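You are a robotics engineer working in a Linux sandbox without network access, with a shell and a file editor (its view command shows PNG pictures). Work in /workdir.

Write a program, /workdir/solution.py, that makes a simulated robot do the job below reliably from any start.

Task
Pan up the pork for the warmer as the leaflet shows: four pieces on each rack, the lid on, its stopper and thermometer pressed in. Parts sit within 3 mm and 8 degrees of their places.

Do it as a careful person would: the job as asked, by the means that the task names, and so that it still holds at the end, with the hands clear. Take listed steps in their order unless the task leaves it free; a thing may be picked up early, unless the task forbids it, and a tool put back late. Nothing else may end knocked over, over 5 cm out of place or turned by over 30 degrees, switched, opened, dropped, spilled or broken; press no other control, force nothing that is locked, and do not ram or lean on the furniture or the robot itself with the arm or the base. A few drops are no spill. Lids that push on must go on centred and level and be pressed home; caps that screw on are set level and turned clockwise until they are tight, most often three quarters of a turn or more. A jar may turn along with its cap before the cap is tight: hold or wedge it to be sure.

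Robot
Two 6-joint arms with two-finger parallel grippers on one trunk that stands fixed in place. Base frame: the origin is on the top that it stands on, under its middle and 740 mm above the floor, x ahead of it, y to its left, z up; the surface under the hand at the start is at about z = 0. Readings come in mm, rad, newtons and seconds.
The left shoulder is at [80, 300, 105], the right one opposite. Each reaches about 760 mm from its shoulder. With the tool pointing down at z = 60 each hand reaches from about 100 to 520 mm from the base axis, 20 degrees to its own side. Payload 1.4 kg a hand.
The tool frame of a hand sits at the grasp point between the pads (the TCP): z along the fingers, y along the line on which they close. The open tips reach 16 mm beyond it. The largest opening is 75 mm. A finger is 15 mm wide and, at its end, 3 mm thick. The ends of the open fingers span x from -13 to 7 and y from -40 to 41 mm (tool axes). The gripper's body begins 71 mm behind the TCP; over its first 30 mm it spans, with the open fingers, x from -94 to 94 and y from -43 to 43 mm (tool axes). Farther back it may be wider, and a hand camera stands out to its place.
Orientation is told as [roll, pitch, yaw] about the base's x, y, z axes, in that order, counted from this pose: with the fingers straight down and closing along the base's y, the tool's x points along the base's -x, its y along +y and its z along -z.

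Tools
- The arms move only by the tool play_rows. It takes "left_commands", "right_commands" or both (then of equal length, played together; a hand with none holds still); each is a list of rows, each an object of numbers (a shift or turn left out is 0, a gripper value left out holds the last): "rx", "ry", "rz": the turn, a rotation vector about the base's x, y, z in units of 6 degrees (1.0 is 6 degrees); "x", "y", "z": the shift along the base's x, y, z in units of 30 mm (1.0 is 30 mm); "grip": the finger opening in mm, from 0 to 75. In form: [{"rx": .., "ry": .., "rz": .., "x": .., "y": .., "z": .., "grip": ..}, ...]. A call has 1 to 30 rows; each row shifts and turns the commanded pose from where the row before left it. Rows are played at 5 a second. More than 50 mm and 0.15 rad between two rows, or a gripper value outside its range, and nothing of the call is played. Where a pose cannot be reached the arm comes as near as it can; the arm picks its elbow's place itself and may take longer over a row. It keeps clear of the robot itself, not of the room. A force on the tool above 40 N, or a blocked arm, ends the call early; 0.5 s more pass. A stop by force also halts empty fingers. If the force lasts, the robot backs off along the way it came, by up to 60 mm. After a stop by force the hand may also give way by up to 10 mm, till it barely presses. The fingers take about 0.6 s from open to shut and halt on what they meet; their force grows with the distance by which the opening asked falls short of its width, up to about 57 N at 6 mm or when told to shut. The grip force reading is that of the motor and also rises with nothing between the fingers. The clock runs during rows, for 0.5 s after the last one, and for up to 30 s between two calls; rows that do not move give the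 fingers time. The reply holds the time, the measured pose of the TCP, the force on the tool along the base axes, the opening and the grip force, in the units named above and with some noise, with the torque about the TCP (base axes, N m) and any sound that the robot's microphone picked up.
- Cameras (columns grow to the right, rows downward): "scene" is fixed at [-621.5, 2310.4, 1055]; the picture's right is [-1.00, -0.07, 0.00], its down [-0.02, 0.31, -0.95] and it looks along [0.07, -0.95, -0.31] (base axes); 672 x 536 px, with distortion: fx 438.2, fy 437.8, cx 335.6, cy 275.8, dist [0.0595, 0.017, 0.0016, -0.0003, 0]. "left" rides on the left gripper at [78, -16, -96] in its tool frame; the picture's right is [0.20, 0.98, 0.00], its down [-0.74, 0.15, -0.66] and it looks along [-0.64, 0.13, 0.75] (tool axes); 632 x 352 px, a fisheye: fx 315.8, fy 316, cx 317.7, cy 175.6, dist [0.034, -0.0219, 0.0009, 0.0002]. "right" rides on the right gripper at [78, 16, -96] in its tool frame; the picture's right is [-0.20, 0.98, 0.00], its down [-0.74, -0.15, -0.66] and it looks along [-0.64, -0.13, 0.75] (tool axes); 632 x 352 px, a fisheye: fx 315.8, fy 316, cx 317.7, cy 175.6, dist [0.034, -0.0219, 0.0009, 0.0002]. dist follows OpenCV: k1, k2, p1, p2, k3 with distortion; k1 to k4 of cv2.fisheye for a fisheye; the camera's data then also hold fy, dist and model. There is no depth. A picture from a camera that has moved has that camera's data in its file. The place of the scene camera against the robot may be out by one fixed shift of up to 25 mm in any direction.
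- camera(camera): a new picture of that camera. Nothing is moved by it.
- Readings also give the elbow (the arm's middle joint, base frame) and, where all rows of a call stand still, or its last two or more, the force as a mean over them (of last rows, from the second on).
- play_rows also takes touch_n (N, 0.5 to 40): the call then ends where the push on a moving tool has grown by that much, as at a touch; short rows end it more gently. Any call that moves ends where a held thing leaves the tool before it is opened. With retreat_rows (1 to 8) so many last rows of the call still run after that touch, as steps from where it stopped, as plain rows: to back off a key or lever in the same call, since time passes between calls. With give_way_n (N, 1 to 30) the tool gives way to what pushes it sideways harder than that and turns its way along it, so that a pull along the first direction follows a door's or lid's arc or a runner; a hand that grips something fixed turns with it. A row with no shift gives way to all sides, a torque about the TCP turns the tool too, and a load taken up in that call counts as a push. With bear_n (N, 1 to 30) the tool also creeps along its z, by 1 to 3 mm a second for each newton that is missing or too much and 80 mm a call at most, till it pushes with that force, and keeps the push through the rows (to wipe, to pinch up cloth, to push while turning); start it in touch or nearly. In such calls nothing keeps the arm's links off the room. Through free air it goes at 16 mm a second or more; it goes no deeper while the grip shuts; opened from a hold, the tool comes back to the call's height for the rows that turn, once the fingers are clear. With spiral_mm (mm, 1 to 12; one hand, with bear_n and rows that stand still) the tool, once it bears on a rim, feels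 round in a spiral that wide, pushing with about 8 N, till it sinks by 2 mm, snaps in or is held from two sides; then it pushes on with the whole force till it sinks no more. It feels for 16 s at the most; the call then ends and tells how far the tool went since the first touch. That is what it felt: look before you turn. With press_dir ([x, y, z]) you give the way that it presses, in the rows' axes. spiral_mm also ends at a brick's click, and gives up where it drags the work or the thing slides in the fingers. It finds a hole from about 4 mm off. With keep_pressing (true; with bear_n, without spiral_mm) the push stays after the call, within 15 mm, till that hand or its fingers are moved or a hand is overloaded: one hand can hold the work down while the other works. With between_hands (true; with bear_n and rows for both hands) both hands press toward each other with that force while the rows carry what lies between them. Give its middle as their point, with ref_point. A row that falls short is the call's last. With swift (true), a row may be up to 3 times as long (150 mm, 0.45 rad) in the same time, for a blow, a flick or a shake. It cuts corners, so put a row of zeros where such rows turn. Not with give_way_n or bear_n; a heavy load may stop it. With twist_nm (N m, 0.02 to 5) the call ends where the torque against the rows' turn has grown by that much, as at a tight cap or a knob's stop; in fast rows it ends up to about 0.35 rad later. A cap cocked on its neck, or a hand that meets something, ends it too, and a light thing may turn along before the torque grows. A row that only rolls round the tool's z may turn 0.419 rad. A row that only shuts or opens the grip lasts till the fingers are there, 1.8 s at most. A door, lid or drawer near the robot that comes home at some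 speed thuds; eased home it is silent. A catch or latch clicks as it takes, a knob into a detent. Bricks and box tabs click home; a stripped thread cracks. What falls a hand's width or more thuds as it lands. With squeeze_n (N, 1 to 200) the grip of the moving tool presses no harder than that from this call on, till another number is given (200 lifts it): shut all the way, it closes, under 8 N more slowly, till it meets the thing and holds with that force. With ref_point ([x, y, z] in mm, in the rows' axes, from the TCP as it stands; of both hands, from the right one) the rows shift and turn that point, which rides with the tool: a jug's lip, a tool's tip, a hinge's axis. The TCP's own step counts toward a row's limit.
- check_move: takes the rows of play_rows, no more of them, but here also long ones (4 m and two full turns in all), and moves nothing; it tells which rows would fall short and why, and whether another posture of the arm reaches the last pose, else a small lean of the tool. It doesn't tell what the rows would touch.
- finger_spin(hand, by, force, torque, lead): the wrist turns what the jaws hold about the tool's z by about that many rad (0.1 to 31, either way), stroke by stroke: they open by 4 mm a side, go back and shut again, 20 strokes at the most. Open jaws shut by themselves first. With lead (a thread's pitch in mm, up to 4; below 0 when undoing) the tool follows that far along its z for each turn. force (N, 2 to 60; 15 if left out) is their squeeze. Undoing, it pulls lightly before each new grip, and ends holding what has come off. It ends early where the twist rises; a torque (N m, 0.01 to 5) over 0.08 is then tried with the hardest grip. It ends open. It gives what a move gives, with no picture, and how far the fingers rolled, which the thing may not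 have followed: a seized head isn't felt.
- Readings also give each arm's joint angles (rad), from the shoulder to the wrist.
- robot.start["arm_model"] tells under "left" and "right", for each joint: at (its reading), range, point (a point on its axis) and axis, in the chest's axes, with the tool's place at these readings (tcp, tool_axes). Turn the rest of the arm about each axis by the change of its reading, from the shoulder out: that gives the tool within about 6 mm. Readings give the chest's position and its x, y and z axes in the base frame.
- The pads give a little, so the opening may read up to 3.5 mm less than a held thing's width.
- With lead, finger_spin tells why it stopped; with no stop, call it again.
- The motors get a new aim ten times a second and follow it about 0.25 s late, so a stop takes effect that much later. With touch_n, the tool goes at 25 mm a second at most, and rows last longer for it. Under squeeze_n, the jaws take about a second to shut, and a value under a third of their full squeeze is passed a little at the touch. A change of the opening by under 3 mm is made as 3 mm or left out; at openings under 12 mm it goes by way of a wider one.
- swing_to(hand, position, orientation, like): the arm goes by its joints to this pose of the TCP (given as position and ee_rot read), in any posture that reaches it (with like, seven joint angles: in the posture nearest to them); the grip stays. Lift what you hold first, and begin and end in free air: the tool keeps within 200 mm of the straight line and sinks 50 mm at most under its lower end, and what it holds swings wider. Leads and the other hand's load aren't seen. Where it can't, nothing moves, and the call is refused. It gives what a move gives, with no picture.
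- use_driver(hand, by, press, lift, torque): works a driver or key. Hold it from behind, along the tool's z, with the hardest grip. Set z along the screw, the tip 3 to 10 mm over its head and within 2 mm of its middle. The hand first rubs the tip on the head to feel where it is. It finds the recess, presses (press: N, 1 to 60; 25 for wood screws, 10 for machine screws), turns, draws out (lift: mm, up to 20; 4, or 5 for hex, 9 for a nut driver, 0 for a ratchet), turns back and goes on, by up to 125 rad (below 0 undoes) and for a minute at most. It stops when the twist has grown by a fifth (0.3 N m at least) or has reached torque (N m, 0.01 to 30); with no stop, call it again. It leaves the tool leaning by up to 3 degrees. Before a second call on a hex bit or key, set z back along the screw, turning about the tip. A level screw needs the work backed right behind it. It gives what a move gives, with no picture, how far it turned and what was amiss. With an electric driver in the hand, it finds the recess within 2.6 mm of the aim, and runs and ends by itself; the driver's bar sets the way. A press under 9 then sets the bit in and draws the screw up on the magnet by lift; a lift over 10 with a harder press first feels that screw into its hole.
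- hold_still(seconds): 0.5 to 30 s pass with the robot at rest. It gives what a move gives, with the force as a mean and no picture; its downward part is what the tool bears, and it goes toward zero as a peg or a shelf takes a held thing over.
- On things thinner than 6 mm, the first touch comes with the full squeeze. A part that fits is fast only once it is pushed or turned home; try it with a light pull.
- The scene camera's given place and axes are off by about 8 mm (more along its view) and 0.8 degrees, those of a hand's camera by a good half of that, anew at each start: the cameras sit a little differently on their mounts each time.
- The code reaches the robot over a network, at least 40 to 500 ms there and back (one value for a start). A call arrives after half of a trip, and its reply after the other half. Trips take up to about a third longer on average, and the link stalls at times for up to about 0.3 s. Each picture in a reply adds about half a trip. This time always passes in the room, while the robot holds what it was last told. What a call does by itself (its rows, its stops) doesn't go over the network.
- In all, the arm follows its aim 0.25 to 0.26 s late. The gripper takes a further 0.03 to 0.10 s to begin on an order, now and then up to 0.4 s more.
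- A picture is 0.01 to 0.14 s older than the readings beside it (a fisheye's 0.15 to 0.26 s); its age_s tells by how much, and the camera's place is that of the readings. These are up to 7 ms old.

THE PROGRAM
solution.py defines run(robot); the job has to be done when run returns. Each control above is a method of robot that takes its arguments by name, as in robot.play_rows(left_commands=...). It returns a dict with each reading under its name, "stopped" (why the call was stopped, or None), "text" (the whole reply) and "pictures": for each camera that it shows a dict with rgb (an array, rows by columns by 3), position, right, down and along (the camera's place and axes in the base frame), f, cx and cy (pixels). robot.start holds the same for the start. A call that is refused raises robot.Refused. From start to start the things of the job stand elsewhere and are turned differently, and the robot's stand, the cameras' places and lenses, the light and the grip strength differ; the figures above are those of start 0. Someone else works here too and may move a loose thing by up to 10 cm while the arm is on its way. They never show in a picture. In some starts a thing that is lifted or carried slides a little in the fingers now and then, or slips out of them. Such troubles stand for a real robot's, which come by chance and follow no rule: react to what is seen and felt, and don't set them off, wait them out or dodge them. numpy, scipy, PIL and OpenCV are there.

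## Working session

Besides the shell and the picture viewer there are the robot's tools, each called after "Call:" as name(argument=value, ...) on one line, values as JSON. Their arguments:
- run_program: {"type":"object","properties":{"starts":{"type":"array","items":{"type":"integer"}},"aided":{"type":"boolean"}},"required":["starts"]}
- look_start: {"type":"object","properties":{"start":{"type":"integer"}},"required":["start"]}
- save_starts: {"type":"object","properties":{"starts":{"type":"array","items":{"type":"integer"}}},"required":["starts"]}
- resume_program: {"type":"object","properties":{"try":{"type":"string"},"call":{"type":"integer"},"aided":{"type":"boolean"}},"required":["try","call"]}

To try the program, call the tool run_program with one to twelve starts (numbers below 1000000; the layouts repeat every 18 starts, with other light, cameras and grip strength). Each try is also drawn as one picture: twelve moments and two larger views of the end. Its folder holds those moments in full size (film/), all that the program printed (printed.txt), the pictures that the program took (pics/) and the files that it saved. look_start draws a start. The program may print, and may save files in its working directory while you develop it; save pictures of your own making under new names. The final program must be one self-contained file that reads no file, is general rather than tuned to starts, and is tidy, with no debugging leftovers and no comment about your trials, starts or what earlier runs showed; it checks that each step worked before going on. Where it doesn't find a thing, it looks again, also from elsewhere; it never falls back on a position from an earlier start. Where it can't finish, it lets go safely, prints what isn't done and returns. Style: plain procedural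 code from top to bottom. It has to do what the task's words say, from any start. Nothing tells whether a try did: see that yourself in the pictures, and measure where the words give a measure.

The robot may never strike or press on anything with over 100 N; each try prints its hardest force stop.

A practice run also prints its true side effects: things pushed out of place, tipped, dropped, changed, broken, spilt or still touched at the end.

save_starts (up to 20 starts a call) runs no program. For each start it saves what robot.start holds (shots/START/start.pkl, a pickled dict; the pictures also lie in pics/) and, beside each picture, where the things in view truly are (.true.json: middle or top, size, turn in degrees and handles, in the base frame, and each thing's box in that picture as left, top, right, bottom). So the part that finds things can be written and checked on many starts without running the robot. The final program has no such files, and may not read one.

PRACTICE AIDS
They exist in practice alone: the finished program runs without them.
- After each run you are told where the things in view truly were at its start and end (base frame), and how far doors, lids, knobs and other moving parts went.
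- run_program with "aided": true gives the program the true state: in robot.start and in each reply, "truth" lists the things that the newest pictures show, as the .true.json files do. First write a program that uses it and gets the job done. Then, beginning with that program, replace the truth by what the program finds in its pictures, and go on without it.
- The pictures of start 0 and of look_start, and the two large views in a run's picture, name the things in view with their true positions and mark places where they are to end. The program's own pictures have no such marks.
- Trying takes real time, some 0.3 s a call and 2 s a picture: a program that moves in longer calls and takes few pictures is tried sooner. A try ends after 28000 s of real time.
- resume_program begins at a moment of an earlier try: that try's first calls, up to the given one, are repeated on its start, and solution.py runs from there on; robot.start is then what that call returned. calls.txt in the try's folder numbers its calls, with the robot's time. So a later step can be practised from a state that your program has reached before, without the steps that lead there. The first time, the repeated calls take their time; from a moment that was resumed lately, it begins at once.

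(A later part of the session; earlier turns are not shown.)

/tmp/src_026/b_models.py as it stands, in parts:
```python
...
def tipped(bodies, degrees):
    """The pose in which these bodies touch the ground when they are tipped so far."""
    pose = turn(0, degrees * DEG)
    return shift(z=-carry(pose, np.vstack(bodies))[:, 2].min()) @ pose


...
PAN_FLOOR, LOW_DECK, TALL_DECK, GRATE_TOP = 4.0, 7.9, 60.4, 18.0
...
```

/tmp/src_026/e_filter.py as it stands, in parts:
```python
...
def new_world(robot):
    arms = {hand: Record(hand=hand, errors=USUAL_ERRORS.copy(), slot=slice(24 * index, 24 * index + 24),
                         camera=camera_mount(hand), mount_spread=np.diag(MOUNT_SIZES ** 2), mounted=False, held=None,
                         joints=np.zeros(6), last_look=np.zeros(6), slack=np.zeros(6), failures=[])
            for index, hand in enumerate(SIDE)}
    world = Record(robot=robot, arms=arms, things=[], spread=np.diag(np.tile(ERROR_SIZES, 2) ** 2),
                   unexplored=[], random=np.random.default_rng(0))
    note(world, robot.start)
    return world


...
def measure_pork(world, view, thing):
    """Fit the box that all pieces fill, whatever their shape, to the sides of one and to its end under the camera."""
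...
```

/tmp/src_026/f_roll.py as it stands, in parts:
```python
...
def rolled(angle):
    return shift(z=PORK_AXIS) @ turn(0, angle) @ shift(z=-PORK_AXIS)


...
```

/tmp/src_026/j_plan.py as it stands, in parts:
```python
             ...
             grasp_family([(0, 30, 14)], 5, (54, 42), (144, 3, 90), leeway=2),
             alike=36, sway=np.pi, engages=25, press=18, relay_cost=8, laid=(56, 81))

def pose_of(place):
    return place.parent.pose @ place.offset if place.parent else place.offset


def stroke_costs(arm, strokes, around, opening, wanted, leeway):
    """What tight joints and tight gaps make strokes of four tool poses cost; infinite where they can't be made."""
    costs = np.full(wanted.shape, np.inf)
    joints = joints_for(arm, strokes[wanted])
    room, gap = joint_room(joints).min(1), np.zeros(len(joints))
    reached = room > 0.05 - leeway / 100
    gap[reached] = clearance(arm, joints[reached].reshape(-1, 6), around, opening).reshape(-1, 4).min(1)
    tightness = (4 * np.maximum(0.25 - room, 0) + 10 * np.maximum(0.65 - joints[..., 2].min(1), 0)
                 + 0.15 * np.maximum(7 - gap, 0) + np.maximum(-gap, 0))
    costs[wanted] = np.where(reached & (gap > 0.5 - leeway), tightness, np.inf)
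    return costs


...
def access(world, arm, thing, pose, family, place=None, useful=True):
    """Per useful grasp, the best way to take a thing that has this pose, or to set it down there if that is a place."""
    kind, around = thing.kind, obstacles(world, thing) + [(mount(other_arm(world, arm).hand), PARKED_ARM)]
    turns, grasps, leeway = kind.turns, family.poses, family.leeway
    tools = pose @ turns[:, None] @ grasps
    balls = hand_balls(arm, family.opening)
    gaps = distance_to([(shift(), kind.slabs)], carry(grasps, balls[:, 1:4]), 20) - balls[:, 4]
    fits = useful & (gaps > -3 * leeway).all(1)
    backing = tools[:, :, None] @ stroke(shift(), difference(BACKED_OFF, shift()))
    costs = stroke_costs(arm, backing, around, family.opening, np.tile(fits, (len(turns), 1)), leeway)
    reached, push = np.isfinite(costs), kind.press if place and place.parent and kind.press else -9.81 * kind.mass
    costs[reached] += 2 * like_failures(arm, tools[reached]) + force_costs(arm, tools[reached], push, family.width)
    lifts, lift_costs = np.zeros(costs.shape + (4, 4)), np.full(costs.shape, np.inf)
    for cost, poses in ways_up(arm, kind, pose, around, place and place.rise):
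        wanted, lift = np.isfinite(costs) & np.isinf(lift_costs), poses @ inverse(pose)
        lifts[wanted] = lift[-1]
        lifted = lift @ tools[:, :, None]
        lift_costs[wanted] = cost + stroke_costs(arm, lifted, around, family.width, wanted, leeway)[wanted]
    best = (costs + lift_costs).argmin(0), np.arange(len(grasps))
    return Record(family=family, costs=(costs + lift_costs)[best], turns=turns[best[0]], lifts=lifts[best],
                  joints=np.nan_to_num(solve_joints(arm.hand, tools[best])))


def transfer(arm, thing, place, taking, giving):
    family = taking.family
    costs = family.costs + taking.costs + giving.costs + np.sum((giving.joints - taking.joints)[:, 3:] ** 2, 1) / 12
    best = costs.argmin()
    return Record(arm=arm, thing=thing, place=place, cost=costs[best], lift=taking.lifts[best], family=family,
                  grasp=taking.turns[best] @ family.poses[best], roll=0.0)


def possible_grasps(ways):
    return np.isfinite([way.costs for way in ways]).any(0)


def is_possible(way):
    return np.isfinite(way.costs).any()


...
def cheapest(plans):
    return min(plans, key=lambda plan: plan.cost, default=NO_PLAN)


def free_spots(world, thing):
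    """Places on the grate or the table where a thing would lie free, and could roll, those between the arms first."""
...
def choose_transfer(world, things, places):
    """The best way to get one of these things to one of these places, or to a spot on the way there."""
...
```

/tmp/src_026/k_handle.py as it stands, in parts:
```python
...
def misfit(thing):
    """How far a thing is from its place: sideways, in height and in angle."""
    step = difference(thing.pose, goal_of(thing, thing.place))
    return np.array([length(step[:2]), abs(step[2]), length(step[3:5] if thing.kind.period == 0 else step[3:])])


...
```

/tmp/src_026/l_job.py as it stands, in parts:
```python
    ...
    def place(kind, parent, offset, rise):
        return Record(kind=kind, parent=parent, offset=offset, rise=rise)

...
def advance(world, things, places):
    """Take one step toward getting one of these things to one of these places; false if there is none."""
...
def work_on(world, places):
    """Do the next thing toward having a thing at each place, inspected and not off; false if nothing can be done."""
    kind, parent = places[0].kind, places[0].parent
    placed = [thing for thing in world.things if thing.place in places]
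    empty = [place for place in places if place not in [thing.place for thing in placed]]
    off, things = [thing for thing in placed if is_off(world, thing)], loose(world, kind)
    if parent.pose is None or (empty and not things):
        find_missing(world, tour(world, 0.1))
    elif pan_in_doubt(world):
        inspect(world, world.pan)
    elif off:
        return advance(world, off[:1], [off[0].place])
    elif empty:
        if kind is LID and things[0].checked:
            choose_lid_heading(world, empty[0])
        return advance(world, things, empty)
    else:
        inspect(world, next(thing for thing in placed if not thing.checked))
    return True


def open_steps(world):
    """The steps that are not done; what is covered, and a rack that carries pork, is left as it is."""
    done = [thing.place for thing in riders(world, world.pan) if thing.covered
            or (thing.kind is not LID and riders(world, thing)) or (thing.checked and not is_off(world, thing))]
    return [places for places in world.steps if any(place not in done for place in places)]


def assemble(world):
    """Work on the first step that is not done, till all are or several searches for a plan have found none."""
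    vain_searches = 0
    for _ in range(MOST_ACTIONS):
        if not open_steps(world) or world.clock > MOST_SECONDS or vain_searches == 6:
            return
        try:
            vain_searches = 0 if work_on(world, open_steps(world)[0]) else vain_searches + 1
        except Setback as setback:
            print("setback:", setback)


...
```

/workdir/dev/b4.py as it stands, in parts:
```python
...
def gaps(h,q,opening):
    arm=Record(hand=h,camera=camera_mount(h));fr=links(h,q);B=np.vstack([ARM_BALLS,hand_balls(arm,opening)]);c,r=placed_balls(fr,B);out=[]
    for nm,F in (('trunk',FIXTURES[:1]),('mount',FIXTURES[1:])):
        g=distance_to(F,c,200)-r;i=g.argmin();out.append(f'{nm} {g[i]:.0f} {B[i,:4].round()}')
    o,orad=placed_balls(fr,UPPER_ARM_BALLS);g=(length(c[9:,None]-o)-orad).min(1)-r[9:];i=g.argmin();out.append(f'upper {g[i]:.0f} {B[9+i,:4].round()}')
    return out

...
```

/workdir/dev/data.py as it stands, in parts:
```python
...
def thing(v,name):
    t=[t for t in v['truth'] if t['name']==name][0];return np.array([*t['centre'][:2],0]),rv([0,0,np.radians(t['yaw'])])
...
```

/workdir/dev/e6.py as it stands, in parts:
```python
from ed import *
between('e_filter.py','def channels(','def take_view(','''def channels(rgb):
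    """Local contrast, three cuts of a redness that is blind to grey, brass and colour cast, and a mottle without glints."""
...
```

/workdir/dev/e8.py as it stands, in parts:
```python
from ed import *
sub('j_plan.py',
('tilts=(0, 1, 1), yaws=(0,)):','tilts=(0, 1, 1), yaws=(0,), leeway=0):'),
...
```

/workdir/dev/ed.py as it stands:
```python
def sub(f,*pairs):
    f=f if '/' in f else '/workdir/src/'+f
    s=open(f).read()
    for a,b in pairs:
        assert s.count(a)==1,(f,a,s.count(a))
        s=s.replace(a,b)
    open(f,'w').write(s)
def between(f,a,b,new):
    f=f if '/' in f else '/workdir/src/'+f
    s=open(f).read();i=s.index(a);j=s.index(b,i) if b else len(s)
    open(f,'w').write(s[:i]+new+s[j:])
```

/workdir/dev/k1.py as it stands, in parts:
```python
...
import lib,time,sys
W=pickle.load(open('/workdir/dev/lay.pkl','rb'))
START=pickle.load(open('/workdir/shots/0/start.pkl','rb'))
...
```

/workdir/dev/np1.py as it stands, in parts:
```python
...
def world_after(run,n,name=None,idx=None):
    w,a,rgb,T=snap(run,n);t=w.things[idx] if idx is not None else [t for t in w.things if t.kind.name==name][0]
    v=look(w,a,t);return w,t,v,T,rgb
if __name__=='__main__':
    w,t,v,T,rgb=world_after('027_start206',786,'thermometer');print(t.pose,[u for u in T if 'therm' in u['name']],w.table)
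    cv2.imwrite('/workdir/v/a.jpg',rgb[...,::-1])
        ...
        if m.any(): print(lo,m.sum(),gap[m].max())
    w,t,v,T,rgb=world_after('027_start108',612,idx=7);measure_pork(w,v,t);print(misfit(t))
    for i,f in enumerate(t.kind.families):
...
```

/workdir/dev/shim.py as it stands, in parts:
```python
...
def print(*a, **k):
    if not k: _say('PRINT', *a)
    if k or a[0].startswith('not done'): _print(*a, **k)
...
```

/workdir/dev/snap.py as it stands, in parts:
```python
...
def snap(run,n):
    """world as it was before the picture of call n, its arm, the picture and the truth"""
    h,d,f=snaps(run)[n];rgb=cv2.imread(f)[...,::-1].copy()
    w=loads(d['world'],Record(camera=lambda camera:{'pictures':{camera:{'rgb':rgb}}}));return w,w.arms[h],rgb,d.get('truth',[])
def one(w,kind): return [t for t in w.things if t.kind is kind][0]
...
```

```bash
cd /workdir; cat > /tmp/e1.py <<'EOF'
import sys; sys.path.insert(0,'/workdir/dev')
from ed import *
sub('e_filter.py',("unexplored=[], random=np.random.default_rng(0))","unexplored=[], vain_searches=0, random=np.random.default_rng(0))"))
sub('j_plan.py',("laid=(56, 81))","laid=(56, 81, 95))"),
 ("reached = room > 0.05 - leeway / 100","reached = room > max(0.05 - leeway / 100, 0.01)"),
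 ('''    """Per useful grasp, the best way to take a thing that has this pose, or to set it down there if that is a place."""
''','''    """Per useful grasp, the best way to take a thing that has this pose, or to set it down there if that is a place.

    Each search for a plan that has just found none allows somewhat tighter gaps.
    """
'''),
 ("turns, grasps, leeway = kind.turns, family.poses, family.leeway","turns, grasps, leeway = kind.turns, family.poses, family.leeway + world.vain_searches / 2"))
sub('l_job.py',("""        return advance(world, off[:1], [off[0].place])
""","""        advanced = advance(world, off[:1], [off[0].place])
        off[0].corrections += not advanced
        return advanced
"""),
("""    vain_searches = 0
    for _""","""    for _"""),
("or vain_searches == 6","or world.vain_searches == 6"),
("vain_searches = 0 if work_on(world, open_steps(world)[0]) else vain_searches + 1","world.vain_searches = 0 if work_on(world, open_steps(world)[0]) else world.vain_searches + 1"))
sub('/workdir/dev/snap.py',("return w,w.arms[h],rgb,d.get('truth',[])","w.vain_searches=getattr(w,'vain_searches',0);return w,w.arms[h],rgb,d.get('truth',[])"))
EOF
python3 /tmp/e1.py; cat dev/lib.py | head -30; cat dev/rp.py; cat dev/shim.py
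cat > dev/np2.py <<'EOF'
from np1 import *
def desc(p):
    if not np.isfinite(p.cost): return 'none'
    tool=p.thing.pose@p.grasp
    return f"{p.arm.hand} cost {p.cost:.1f} fam {p.thing.kind.families.index(p.family) if p.family in p.thing.kind.families else 'T'} lean {np.degrees(np.arccos(-tool[2,2])):.0f} to {pose_of(p.place)[:3,3]} tilt {np.degrees(np.arccos(pose_of(p.place)[2,2])):.0f}"
w,t,v,T,rgb=world_after('027_start206',786,'thermometer')
for k in range(4):
    w.vain_searches=k;t0=time.time();p=choose_transfer(w,[t],w.steps[-1]);print(k,desc(p),round(time.time()-t0,1))
w,t,v,T,rgb=world_after('027_start108',612,idx=7);measure_pork(w,v,t);print(misfit(t))
for k in range(6):
    w.vain_searches=k;t0=time.time();p=choose_transfer(w,[t],[t.place]);print(k,desc(p),round(time.time()-t0,1))
EOF
OMP_NUM_THREADS=1 python3 dev/np2.py
```

```text
import glob as _g
for _f in sorted(_g.glob('/workdir/src/[a-y]_*.py')): exec(compile(open(_f).read(),_f,'exec'))
from logs import *
def show(rgb,sets,camera,sc=2,gamma=.6):
    im=cv2.resize((255*(rgb[...,::-1]/255)**gamma).astype(np.uint8),None,fx=sc,fy=sc,interpolation=cv2.INTER_CUBIC)
    for P,good in sets:
        for u,g in zip(project(carry(inverse(camera),P[:,:3])),np.broadcast_to(good,len(P))):
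            cv2.circle(im,tuple(np.round(((u+.5)*sc-.5)*8).astype(int).tolist()),8,(0,255,0) if g>.4 else (255,0,255),-1,cv2.LINE_AA,3)
    return im
def grey(rgb): return cv2.GaussianBlur(np.log(rgb.astype(np.float32).mean(2)+12),(0,0),.7)
def bundle(items,build,G,sig,iters=(2.,1.5,1.,.8,.7),prior=None,verbose=True):
    """items: records with view,pose,spread,key; refine shape parameters G with a free pose per item"""
    keys=[k for k in G if sig.get(k,sig.get('*'))];G=dict(G);G0=dict(G);S=np.array([sig.get(k,sig.get('*')) for k in keys])
    for it in items: it.pose0=it.pose.copy()
    for width in iters:
        H=np.diag(1/S**2.);g=-np.array([G[k]-G0[k] for k in keys])/S**2.;back=[];sc=[];cache={}
        for it in items:
            if it.key not in cache:
                E0=build(G,it.key);D=[]
                for k in keys:
                    E=build({**G,k:G[k]+1e-3},it.key);D.append((E[:,:3]-E0[:,:3])/1e-3 if len(E)==len(E0) else E0[:,:3]*0)
                cache[it.key]=E0,np.array(D)
            E0,D=cache[it.key];E=edges_of(Record(edges=E0,bodies=[]),it.pose,it.view.camera);seen=in_sight(it.view,E,getattr(it,'screens',()))
            if seen.sum()<12: continue
            st,J=profiles(it.view,E[seen],it.pose[:3,3],np.ceil(3*width));off,wt=peaks(st)
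            b=wt*np.exp(-.5*(off/width)**2);tot=b.sum(1);tr=tot/(tot+.15);y=(b*off).sum(1)/(tot+1e-9);it.edges=E[seen];it.found=b.max(1);it.seen=seen;sc.append(it.found.mean())
            K=np.einsum('kni,ni->nk',D[:,seen]@it.pose[:3,:3].T,J[:,:3]);F=np.linalg.inv(it.spread)
            A=np.linalg.inv(F+J.T@(J*tr[:,None]));B=J.T@(K*tr[:,None]);a=J.T@(tr*y)-F@difference(it.pose,it.pose0)
            H+=K.T@(K*tr[:,None])-B.T@A@B;g+=K.T@(tr*y)-B.T@A@a;back.append((it,A,B,a))
        d=np.linalg.solve(H,g)*1.3
# rp.py run [calls...] : re-plan at each PLAN line (or only at those calls)
from snap import *
import sys,re,time
np.set_printoptions(precision=1,suppress=True,linewidth=220)
def replan(run,only=None,pat=''):
    S=snaps(run)
    for l in open(f'/workdir/runs/{run}/dev.txt'):
        m=re.match(r'\[(\d+) .*PLAN (\w+) (.*?) (\d+) \[',l)
        if not m or (only and int(m[1]) not in only) or not re.search(pat,l): continue
        n=min([k for k in S if k>int(m[1])],default=None)
        if n is None: continue
        w=loads(S[n][1]['world']);w.pan=w.things[0];t=w.things[int(m[4])]
        for u in w.things: vars(u).setdefault('misses',0)
        places=open_steps(w)[0];empty=[p for p in places if p not in [u.place for u in w.things]]
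        t0=time.time();plan=next((p for p in ways_forward(w,[t],[t.place] if t.place else empty) if np.isfinite(p.cost)),None)
        print(run,l.strip()[:130],'\n     NEW',end=' ')
        if plan is None: print('NONE');continue
        T=plan.thing.pose@plan.grasp
        print(plan.arm.hand,pose_of(plan.place)[:3,3],'' if plan.place.parent else 'RELAY','cost %.1f lean %.0f tilt %.0f heel %.0f  %.0fs'%(plan.cost,np.arccos(-T[2,2])/DEG,np.arcsin(T[2,1])/DEG,T[2,0],time.time()-t0),flush=True)
if __name__=='__main__':
    for a in sys.argv[1:]:
        run,*calls=a.split(',');replan(run,[int(c) for c in calls if c.isdigit()],''.join(c for c in calls if not c.isdigit()))


# ---- development shim
import pickle as _pk, time as _tm, io as _io, os as _os, traceback as _tb
_RESUME = None
_MODE = None
_CAP = 1500
_KINDS = {k.name: k for k in WANTED}
_NAME = {'pan': 'small roaster pan', 'low rack': 'low pan rack', 'tall rack': 'tall pan rack', 'lid': 'domed pan lid', 'grate': 'cooling grate', 'pork': 'pork piece', 'stopper': 'vent stopper', 'thermometer': 'pan thermometer', 'leaflet': 'leaflet'}
class _P(_pk.Pickler):
    def persistent_id(s, o):
        if o is Record: return 'Record'
        if isinstance(o, _Proxy): return 'robot'
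        if isinstance(o, Record) and hasattr(o, 'slabs'): return o.name
def _dumps(w):
    b = _io.BytesIO(); _P(b).dump(w); return b.getvalue()
def _loads(b, robot=None):
    u = _pk.Unpickler(_io.BytesIO(b)); u.persistent_load = lambda k: Record if k == 'Record' else robot if k == 'robot' else _KINDS[k]; return u.load()
_D = Record(world=None, robot=None, out=None, clock=0)
def _say(*a):
    if _D.out: print(f'[{_D.robot.n} {_D.clock:.0f}s]', *a, file=_D.out, flush=True)
class _Proxy:
    def __init__(s, robot):
        s._r = robot; s.start = robot.start; s.Refused = robot.Refused; s.n = 0; s.truth = []; s.all = []
        s.f = open('log.pkl', 'wb'); s._put('start', {}, robot.start)
    def _put(s, name, args, r):
        d = {k: v for k, v in r.items() if k != 'pictures'}
        d['pictures'] = {h: {k: v for k, v in p.items() if k != 'rgb'} for h, p in r.get('pictures', {}).items()}
        if name == 'camera' and _D.world is not None and hasattr(_D.world, 'table'): d['world'] = _dumps(_D.world)
        if name == 'camera': s.truth = r.get('truth', []); s.all = s.truth + s.all
        _D.clock = r.get('clock', _D.clock); s.last = d
        _pk.dump((s.n, name, args, d), s.f); s.f.flush()
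    def __getattr__(s, name):
        def call(**k):
            s.n += 1
            if _D.clock > _CAP: _say('CAP'); _print('dev cap'); raise SystemExit
            try: r = getattr(s._r, name)(**k)
            except s.Refused as e:
                _say('REFUSED', name, e); raise
            s._put(name, k, r)
            if r.get('stopped') or 'out of reach' in r.get('text', '') or 'heard' in r.get('text', ''): _say('  TEXT', r.get('stopped'), '|', [l for l in r['text'].split('\n') if not l.startswith(('left_', 'right_', 'chest', 'clock', 'left joints', 'right joints', 'stopped'))], [r[h + '_wrist_force'] for h in SIDE if h + '_commands' in k])
            return r
        return call
def _true(w, t, pool=None):
    c = middle(t.kind, w.gauge @ t.pose)
    us = [u for u in (pool or _D.robot.truth) if u['name'] == _NAME.get(t.kind.name)]
    return min(us, key=lambda u: length(c - u['centre'])) if us else None
def _err(w, t, pool=None):
    u = _true(w, t, pool)
    if u is None: return 'no truth'
    p = w.gauge @ t.pose; e = middle(t.kind, p) - u['centre']; dy = ((heading(p) / DEG - u['yaw'] + 90) % 180 - 90) * (t.kind.period > 0)
    return f"err {(turn(2, -heading(p))[:3, :3] @ e).round(1)} yaw {dy:.1f} tilt {np.arccos(min(p[2, 2], 1)) / DEG:.0f}/{u['tilt']}"
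def _true_misfit(w, t):
    u, v = _true(w, t), _true(w, t.place.parent, _D.robot.all)
    if u is None or v is None: return ''
    y = heading(w.gauge @ t.place.parent.pose); y += ((v['yaw'] * DEG - y + np.pi / 2) % np.pi - np.pi / 2) * (abs((v['yaw'] * DEG - y + np.pi / 2) % np.pi - np.pi / 2) > .7 * DEG)
    rel = turn(2, -y)[:3, :3] @ (np.array(u['centre']) - v['centre'])
    return f"TRUE off {(rel[:2] - t.place.offset[:2, 3]).round(1)} z {u['foot_top_z']} yaw {(u['yaw'] - (y + heading(t.place.offset)) / DEG + 90) % 180 - 90:.0f} tilt {u['tilt']}"
def _wrap(name):
    def deco(f):
        g = globals()[name]; globals()[name] = lambda *a, **k: f(g, *a, **k)
    return deco
@_wrap('new_world')
def _(g, robot):
    _D.world = g(robot); _D.world.gauge = np.eye(4)
    if _RESUME:
        f = open(_RESUME[0] + '/log.pkl', 'rb')
        while True:
            n, name, a, d = _pk.load(f)
            if n > _RESUME[1]: break
            if 'world' in d: b = d['world']
            if n == _RESUME[1]: break
        _D.world = _loads(b, robot)
        _D.world.clock = 0
        for t in _D.world.things: vars(t).setdefault('handled', False); vars(t).setdefault('misses', 0); vars(t).setdefault('shape_odds', 1.0)
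        _D.world.pan = _D.world.things[0]
        if 'left_position' in robot.start: note(_D.world, robot.start)
    return _D.world
@_wrap('steps_of_the_leaflet')
def _(g, w):
    if hasattr(w, 'steps'): return w.steps
    return g(w)[4:] if _MODE in ('lid', 'drop') else g(w)
@_wrap('survey')
def _(g, w):
    if _RESUME: return
    g(w); A, B = [], []
    for t in w.things:
        if t.pose is not None and t.kind in (PAN, GRATE, LOW_RACK, TALL_RACK, LID) and _true(w, t, _D.robot.all): A.append(t.pose[:2, 3]); B.append(_true(w, t, _D.robot.all)['centre'][:2])
    if len(A) > 2:
        A = np.array(A); B = np.array(B); a = A - A.mean(0); b = B - B.mean(0)
        w.gauge = shift(*B.mean(0)) @ turn(2, np.arctan2((a[:, 0] * b[:, 1] - a[:, 1] * b[:, 0]).sum(), (a * b).sum())) @ shift(*-A.mean(0))
    _say('SURVEY cpu %.0f' % _tm.process_time(), [t.kind.name for t in missing(w)])
    for t in w.things:
        if t.pose is not None: _say('   ', t.kind.name, t.pose[:3, 3].round(), round(heading(t.pose) / DEG), _err(w, t, _D.robot.all))
@_wrap('attempt')
def _(g, w, p):
    T = p.thing.pose @ p.grasp; u = _true(w, p.thing, _D.robot.all)
    _say('PLAN', p.arm.hand, p.thing.kind.name, w.things.index(p.thing), p.thing.pose[:3, 3].round(), '->', pose_of(p.place)[:3, 3].round(), ('TIP%+d' % (p.roll / DEG) if p.roll else '' if p.place.parent else 'RELAY'), 'cost %.1f lean %.0f tilt %.0f' % (p.cost, np.arccos(-T[2, 2]) / DEG, np.arcsin(T[2, 1]) / DEG), 'true', u and u['tilt'], 'cpu %.0f' % _tm.process_time())
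    return g(w, p)
@_wrap('clearing')
def _(g, w, t):
    r = g(w, t); _say('CLEARING', t.kind.name, len(r)); return r
@_wrap('note_pinch')
def _(g, arm, t):
    b = roll_odds(t); g(arm, t); _say('  PINCH', arm.opening, (100 * b).round().astype(int), (100 * roll_odds(t)).round().astype(int))
_fits = []
@_wrap('examine')
def _(g, w, v, t, *a):
    f = g(w, v, t, *a); _fits.append((t, f)); return f
@_wrap('refit_grip')
def _(g, w, v, t):
    before = t.grip; r = g(w, v, t); d = difference(t.grip, before); _say('  held', r, d[:3].round(1), (d[3:] / DEG).round(1), _err(w, t)); return r
@_wrap('track_grip')
def _(g, v, t):
    r = g(v, t); d = difference(t.grip @ inverse(t.first_grip), np.eye(4)); _say('  track', r, d[[0, 2]].round(1), round(d[4] / DEG), _err(_D.world, t)); return r
@_wrap('note_mottle')
def _(g, w, arm, t):
    r = g(w, arm, t); _say('  mottle', r, len(t.marks), _err(w, t)); return r
@_wrap('press')
def _(g, w, arm, *a):
    t = arm.held; p = t.pose; n = _D.robot.n; r = g(w, arm, *a); _say('PRESS', r, 'calls', _D.robot.n - n, 'from z %.1f' % p[2, 3], 'moved', (t.pose - p)[:3, 3].round(1)); return r
@_wrap('follow')
def _(g, w, v, t):
    b = t.pose; r = g(w, v, t); _say('  FOLLOW', t.kind.name, w.things.index(t), r, (t.pose - b)[:3, 3].round(1), _err(w, t)); return r
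@_wrap('look')
def _(g, w, arm, wanted=None):
    _fits.clear(); v = g(w, arm, wanted)
    _say('  look', ' '.join(f"{t.kind.name[:3]}{'' if f.good else '!'}:{f.share:.1f}/{f.score:.2f}/{f.surprise:.0f}" for t, f in _fits if f.share > .15), '|', wanted and f'{wanted.kind.name} {wanted.seen} {_err(w, wanted)}')
    return v
@_wrap('settle')
def _(g, w, arm, tool, *a):
    e0 = difference(tool_pose(arm), tool); n = _D.robot.n; r = g(w, arm, tool, *a); e = difference(tool_pose(arm), tool)
    _say('  settle', _D.robot.n - n, '' if r else 'BLOCKED', e0[:3].round(1), e[:3].round(1), '%.1f deg' % (length(e[3:]) / DEG), _D.robot.last.get(arm.hand + '_wrist_force')); return r
@_wrap('grip')
def _(g, w, arm, *a):
    g(w, arm, *a); _say('  grip', a, arm.opening, _D.robot.last[arm.hand + '_grip_force'])
@_wrap('release')
def _(g, w, arm, *a):
    t = arm.held; g(w, arm, *a)
    if t.place: _say('PLACED', t.kind.name, (misfit(t) / [1, 1, DEG]).round(1), _true_misfit(w, t))
@_wrap('inspect')
def _(g, w, t):
    b = _err(w, t, _D.robot.all[:0]); g(w, t)
    if t.pose is not None: _say('INSPECT', t.kind.name, w.things.index(t), b, '=>', _err(w, t), *(((misfit(t) / [1, 1, DEG]).round(1), _true_misfit(w, t)) if t.place else ()))
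@_wrap('measure_pork')
def _(g, w, v, t):
    r = g(w, v, t); _say('  MEASURE', (inverse(t.pose) @ v.camera)[:3, 3].round(), (100 * roll_odds(t)).round().astype(int)); return r
@_wrap('note_shape')
def _(g, w, vs, t):
    g(w, vs, t); u = _true(w, t); _say('  SHAPE', w.things.index(t), (100 * roll_odds(t)).round().astype(int), 'true', u and u['tilt'])
@_wrap('find_hole')
def _(g, w, arm, place):
    t = arm.held; n = _D.robot.n; g(w, arm, place); _say('HOLE', t.kind.name, 'calls', _D.robot.n - n, 'h %.1f' % (t.pose[2, 3] - pose_of(place)[2, 3]))
@_wrap('choose_rest')
def _(g, w, views, t):
    r = g(w, views, t); _say('  REST', t.kind.name, _err(w, t)); return r
@_wrap('choose_lid_heading')
def _(g, w, seat):
    g(w, seat); _say('HEADING', round(heading(seat.offset) / DEG), 'cpu %.0f' % _tm.process_time())
@_wrap('set_down')
def _(g, w, plan, close_by):
    t = plan.thing
    if _MODE == 'drop' and t.kind.press and not hasattr(t, '_dropped'):
        t._dropped = True; arm = plan.arm
        travel(w, arm, joints_for(arm, shift(*w.random.uniform(-50, 50, 2), 20) @ tool_pose(arm)))
        _say('DROP', t.kind.name); grip(w, arm, plan.family.width + 10); grip(w, arm, 0)
    return g(w, plan, close_by)
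@_wrap('recover')
def _(g, *a):
    _say('RECOVER', _tb.format_exc().strip().split('\n')[-1]); return g(*a)
@_wrap('best_twin')
def _(g, v, k, p, h):
    r = g(v, k, p, h)
    if _D.world and hasattr(_D.world, 'table') and not np.allclose(r[0], np.eye(4)): _say('  TWIN', k.name, r[0][:2, 3], round(r[1].score, 2))
    return r
_print = print
def print(*a, **k):
    if not k: _say('PRINT', *a)
    if k or a[0].startswith('not done'): _print(*a, **k)
_run = run
def run(robot):
    np.set_printoptions(precision=2, suppress=True, linewidth=200)
    t = _tm.time(); _D.robot = _Proxy(robot); _D.out = open('dev.txt', 'w')
    try: _run(_D.robot)
    except SystemExit: pass
    except BaseException: _say(_tb.format_exc()); raise
    _say('END real %.0f s, cpu %.0f s' % (_tm.time() - t, _tm.process_time()))
0 none 19.7
1 right cost 19.5 fam 4 lean 45 to [144.4  37.8  24. ] tilt 95 20.8
2 none 19.6
3 none 20.8
[2.6 0.2 0. ]
0 none 5.5
1 left cost 10.1 fam 1 lean 14 to [193.7 322.6  65.8] tilt 0 1.4
2 left cost 10.1 fam 1 lean 14 to [193.7 322.6  65.8] tilt 0 3.2
3 left cost 5.2 fam 0 lean 0 to [193.7 322.6  65.8] tilt 0 0.7
4 left cost 5.2 fam 0 lean 0 to [193.7 322.6  65.8] tilt 0 0.8
5 left cost 5.2 fam 0 lean 0 to [193.7 322.6  65.8] tilt 0 0.8
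```

```bash
cd /workdir; grep -n "def tipped" -A14 src/*.py; grep -n "THERMOMETER" src/b_models.py; sed -n '/^THERMOMETER/,/^[A-Z]* =/p' src/b_models.py; cat > dev/np3.py <<'EOF'
from np1 import *
w,t,v,T,rgb=world_after('027_start206',786,'thermometer')
print(t.pose)
kind=t.kind;arm=w.arms['right'];f=kind.families[4];place=w.steps[-1][0]
for vs in (0,2):
  w.vain_searches=vs
  taking=access(w,arm,t,t.pose,f);ok=np.isfinite(taking.costs);print('take',ok.sum(),[round(np.degrees(np.arccos(-p[2,2]))) for p in f.poses[ok]],[round(p[2,0],2) for p in f.poses[ok]])
  later=kind.families[0]
  giving={a:[access(w,a,t,pose_of(place),later,place)] for a in w.arms.values()};print([possible_grasps(g).sum() for g in giving.values()])
  for deg in (81,88,95,102,110,120):
    kind.laid=[tipped(kind.bodies,deg)];n=a=b=c=0;t0=time.time()
    for spot in islice(free_spots(w,t),30):
        put=is_possible(access(w,arm,t,spot.offset,f,spot,ok))
        on=any(is_possible(access(w,x,t,spot.offset,later,None,possible_grasps(giving[x]))) for x in w.arms.values())
        a+=put;b+=on;c+=put and on
    print(deg,'put',a,'on',b,'both',c,round(time.time()-t0,1),flush=True)
EOF
OMP_NUM_THREADS=1 python3 dev/np3.py
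```

```text
src/b_models.py:61:def tipped(bodies, degrees):
src/b_models.py-62-    """The pose in which these bodies touch the ground when they are tipped so far."""
src/b_models.py-63-    pose = turn(0, degrees * DEG)
src/b_models.py-64-    return shift(z=-carry(pose, np.vstack(bodies))[:, 2].min()) @ pose
src/b_models.py-65-
src/b_models.py-66-
src/b_models.py-67-def model(name, slabs, edges=(), bodies=(), toppled=(), **options):
src/b_models.py-68-    """A kind of thing; its origin lies on the surface that it stands on.
src/b_models.py-69-
src/b_models.py-70-    slabs fill its volume, edges are its visible lines, and bodies are convex parts known by their outline.
src/b_models.py-71-    sketch, if given, stands in for both in the search.  twins are the moves after which it looks much the same.
src/b_models.py-72-    toppled are the angles at which it comes to rest when it falls over.
src/b_models.py-73-    """
src/b_models.py-74-    traits = dict(channel=GREY, roughness=0.3, spacing=3.0, needed=0.45, period=np.pi, opaque=True, mass=0.02,
src/b_models.py-75-                  sketch=[], twins=[], rests=[shift()] + [tipped(bodies, degrees) for degrees in toppled])
144:THERMOMETER = model("thermometer",
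152:HELD_THERMOMETER = model("held thermometer", THERMOMETER.slabs,
155:                         THERMOMETER.bodies, spacing=1.5, needed=0.21)
THERMOMETER = model("thermometer",
                    [slab(2.2, 2.2, 2.2, 0, 21.5), slab(7.5, 7.5, 7.5, 21.5, 25.5), slab(21, 21, 21, 25.5, 38)],
                    [strip(ring(18.8, 37.7), 1, bright=-1, face=(0, 1)), strip(ring(21, 35.6), 4, face=(1, -0.5)),
                     strip(ring(20.2, 25.8), 1.5, bright=-1, face=(-0.7, -1))],
                    [lathe((2.2, 0), (2.2, 22)), lathe((7.5, 21.5), (7.5, 26)),
                     lathe((19.7, 25.5), (21, 27.6), (21, 35.5), (19.1, 37.7))],
                    sketch=[strip(ring(18.8, 37.7), 2, bright=-1)], toppled=(56, 90, 180),
                    spacing=2.0, needed=0.35, period=0.0)
HELD_THERMOMETER = model("held thermometer", THERMOMETER.slabs,
                         [strip(ring(19.1, 37.7), 2.5, bright=-1, face=(0, 1)),
                          strip(ring(21, 35.6), 3, face=(1, -0.5))],
                         THERMOMETER.bodies, spacing=1.5, needed=0.21)
HOLDER = model("holder", [slab(60, 22, 0, 0, 30), slab(81, 11, 0, 0, 5)],
[[  1.    0.    0.  652.6]
 [  0.   -1.   -0.  -71.6]
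 [  0.    0.   -1.   37.8]
 [  0.    0.    0.    1. ]]
take 3 [135, 138, 141] [np.float64(0.71), np.float64(0.67), np.float64(0.63)]
[np.int64(38), np.int64(20)]
81 put 0 on 11 both 0 8.9
88 put 0 on 15 both 0 5.9
95 put 2 on 9 both 1 6.1
102 put 8 on 5 both 0 5.4
110 put 14 on 0 both 0 5.6
120 put 16 on 0 both 0 4.3
take 3 [135, 138, 141] [np.float64(0.71), np.float64(0.67), np.float64(0.63)]
[np.int64(39), np.int64(20)]
81 put 0 on 15 both 0 6.7
88 put 1 on 18 both 0 7.3
95 put 1 on 11 both 1 6.3
102 put 7 on 9 both 4 6.1
110 put 11 on 0 both 0 5.5
120 put 13 on 0 both 0 4.3
```

```bash
cd /workdir; sed -i 's/laid=(56, 81, 95))/laid=(56, 81, 97))/' src/j_plan.py; OMP_NUM_THREADS=1 python3 dev/np2.py; MODE=drop CAP=1500 dev/mk.sh; awk 'length>120' src/*.py
```

```text
0 none 18.6
1 right cost 19.0 fam 4 lean 45 to [144.4  37.8  25.2] tilt 97 20.5
2 none 19.8
3 none 20.6
[2.6 0.2 0. ]
0 none 5.5
1 left cost 10.1 fam 1 lean 14 to [193.7 322.6  65.8] tilt 0 1.4
2 left cost 10.1 fam 1 lean 14 to [193.7 322.6  65.8] tilt 0 3.2
3 left cost 5.2 fam 0 lean 0 to [193.7 322.6  65.8] tilt 0 0.7
4 left cost 5.2 fam 0 lean 0 to [193.7 322.6  65.8] tilt 0 0.7
5 left cost 5.2 fam 0 lean 0 to [193.7 322.6  65.8] tilt 0 0.8
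```

```bash
cd /workdir; cat > /tmp/e2.py <<'EOF'
import sys; sys.path.insert(0,'/workdir/dev')
from ed import *
between('j_plan.py',"    for spot in islice(free_spots(world, thing), 60):","        if len(plans) == 10:",
'''    for spot in islice(free_spots(world, thing), 60 + 80 * world.vain_searches):
        plan = cheapest(transfer(arm, thing, spot, way, access(world, arm, thing, spot.offset, family, spot, useful))
                        for arm, way in taking.items() if (useful := possible_grasps([way])).any())
        if np.isinf(plan.cost):
            continue
        there = {arm: access(world, arm, thing, spot.offset, later, None, possible_grasps(giving[arm])) for arm in arms}
        onward = cheapest(transfer(arm, thing, place, there[arm], way)
                          for arm in arms for place, way in zip(places, giving[arm]))
        plan.cost = thing.kind.relay_cost + plan.cost / 3 + onward.cost + 0.5 * (spot.offset[2, 3] < GRATE_TOP)
        plan.grasp, plan.roll = rolled(roll) @ plan.grasp, roll
        plans += [plan] * int(np.isfinite(plan.cost))
''')
EOF
python3 /tmp/e2.py; python3 --version; sed -n '/^def relays/,/^def choose_transfer/p' src/j_plan.py; OMP_NUM_THREADS=1 python3 dev/np2.py
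```

```text
Python 3.13.15
def relays(world, thing, places, family, roll=0.0):
    """Plans that undo a thing's roll and bring it to a free spot from which an arm can take it on to a place."""
    arms, plans = list(world.arms.values()), []
    taking = {arm: access(world, arm, thing, thing.pose @ rolled(roll), family) for arm in arms}
    if not any(map(is_possible, taking.values())):
        return []
    for later in thing.kind.families:
        giving = {arm: [access(world, arm, thing, pose_of(place), later, place) for place in places] for arm in arms}
        if any(possible_grasps(ways).any() for ways in giving.values()):
            break
    for spot in islice(free_spots(world, thing), 60 + 80 * world.vain_searches):
        plan = cheapest(transfer(arm, thing, spot, way, access(world, arm, thing, spot.offset, family, spot, useful))
                        for arm, way in taking.items() if (useful := possible_grasps([way])).any())
        if np.isinf(plan.cost):
            continue
        there = {arm: access(world, arm, thing, spot.offset, later, None, possible_grasps(giving[arm])) for arm in arms}
        onward = cheapest(transfer(arm, thing, place, there[arm], way)
                          for arm in arms for place, way in zip(places, giving[arm]))
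        plan.cost = thing.kind.relay_cost + plan.cost / 3 + onward.cost + 0.5 * (spot.offset[2, 3] < GRATE_TOP)
        plan.grasp, plan.roll = rolled(roll) @ plan.grasp, roll
        plans += [plan] * int(np.isfinite(plan.cost))
        if len(plans) == 10:
            break
    return plans


def choose_transfer(world, things, places):
0 none 4.6
1 right cost 19.0 fam 4 lean 45 to [144.4  37.8  25.2] tilt 97 6.7
2 right cost 19.5 fam 4 lean 45 to [  98.2 -112.3   25.2] tilt 97 8.2
3 right cost 19.9 fam 4 lean 45 to [ 122.  -135.3   25.2] tilt 97 10.1
[2.6 0.2 0. ]
0 none 6.0
1 left cost 10.1 fam 1 lean 14 to [193.7 322.6  65.8] tilt 0 1.3
2 left cost 10.1 fam 1 lean 14 to [193.7 322.6  65.8] tilt 0 3.0
3 left cost 5.2 fam 0 lean 0 to [193.7 322.6  65.8] tilt 0 0.7
4 left cost 5.2 fam 0 lean 0 to [193.7 322.6  65.8] tilt 0 0.7
5 left cost 5.2 fam 0 lean 0 to [193.7 322.6  65.8] tilt 0 0.7
```

```bash
cd /workdir; cat > /tmp/e3.py <<'EOF'
import sys; sys.path.insert(0,'/workdir/dev')
from ed import *
sub('j_plan.py',('''    if not any(map(is_possible, taking.values())):
        return []
''','''    takers = {arm: np.isfinite(way.costs) for arm, way in taking.items() if is_possible(way)}
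    if not takers:
        return []
'''),
('''        plan = cheapest(transfer(arm, thing, spot, way, access(world, arm, thing, spot.offset, family, spot, useful))
                        for arm, way in taking.items() if (useful := possible_grasps([way])).any())
''','''        there = {arm: access(world, arm, thing, spot.offset, family, spot, takers[arm]) for arm in takers}
        plan = cheapest(transfer(arm, thing, spot, taking[arm], there[arm]) for arm in takers)
'''))
EOF
python3 /tmp/e3.py; OMP_NUM_THREADS=1 python3 dev/np2.py; MODE=drop CAP=1500 dev/mk.sh; awk 'length>120' src/*.py; grep -h "RELAY\|TIP" runs/027_start20[0-3]/dev.txt | head -8
```

```text
0 none 4.3
1 right cost 19.0 fam 4 lean 45 to [144.4  37.8  25.2] tilt 97 7.0
2 right cost 19.5 fam 4 lean 45 to [  98.2 -112.3   25.2] tilt 97 8.1
3 right cost 19.9 fam 4 lean 45 to [ 122.  -135.3   25.2] tilt 97 9.6
[2.6 0.2 0. ]
0 none 6.1
1 left cost 10.1 fam 1 lean 14 to [193.7 322.6  65.8] tilt 0 1.2
2 left cost 10.1 fam 1 lean 14 to [193.7 322.6  65.8] tilt 0 2.9
3 left cost 5.2 fam 0 lean 0 to [193.7 322.6  65.8] tilt 0 0.6
4 left cost 5.2 fam 0 lean 0 to [193.7 322.6  65.8] tilt 0 0.8
5 left cost 5.2 fam 0 lean 0 to [193.7 322.6  65.8] tilt 0 0.7
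[161 353s] PLAN right pork 12 [ 352. -210.   18.] -> [287. -30.  18.] RELAY cost 8.5 lean 0 tilt 0 true 0 cpu 84
[334 693s] PLAN right pork 14 [ 355. -293.    0.] -> [305. -17.  18.] RELAY cost 3.7 lean 0 tilt 0 true 0 cpu 105
[394 805s] PLAN right pork 13 [ 184. -189.   18.] -> [288.  -4.  18.] RELAY cost 4.1 lean 0 tilt 0 true 0 cpu 110
[677 1374s] PLAN right thermometer 16 [ 555. -151.    2.] -> [ 540. -208.    2.] RELAY cost 12.0 lean 34 tilt -33 true 56 cpu 217
[685 1405s] PLAN right thermometer 16 [ 554. -150.    3.] -> [  93. -106.    2.] RELAY cost 11.9 lean 34 tilt 33 true 56 cpu 231
[313 565s] PLAN right pork 14 [ 275. -211.   19.] -> [264. -22.  18.] RELAY cost 3.3 lean 0 tilt 0 true 0 cpu 82
[372 670s] PLAN right pork 8 [ 411. -298.    0.] -> [251. -30.  18.] RELAY cost 3.3 lean 0 tilt 0 true 0 cpu 87
[428 770s] PLAN right pork 11 [ 271. -285.    0.] -> [265. -28.  18.] RELAY cost 3.8 lean 0 tilt 0 true 0 cpu 92
```

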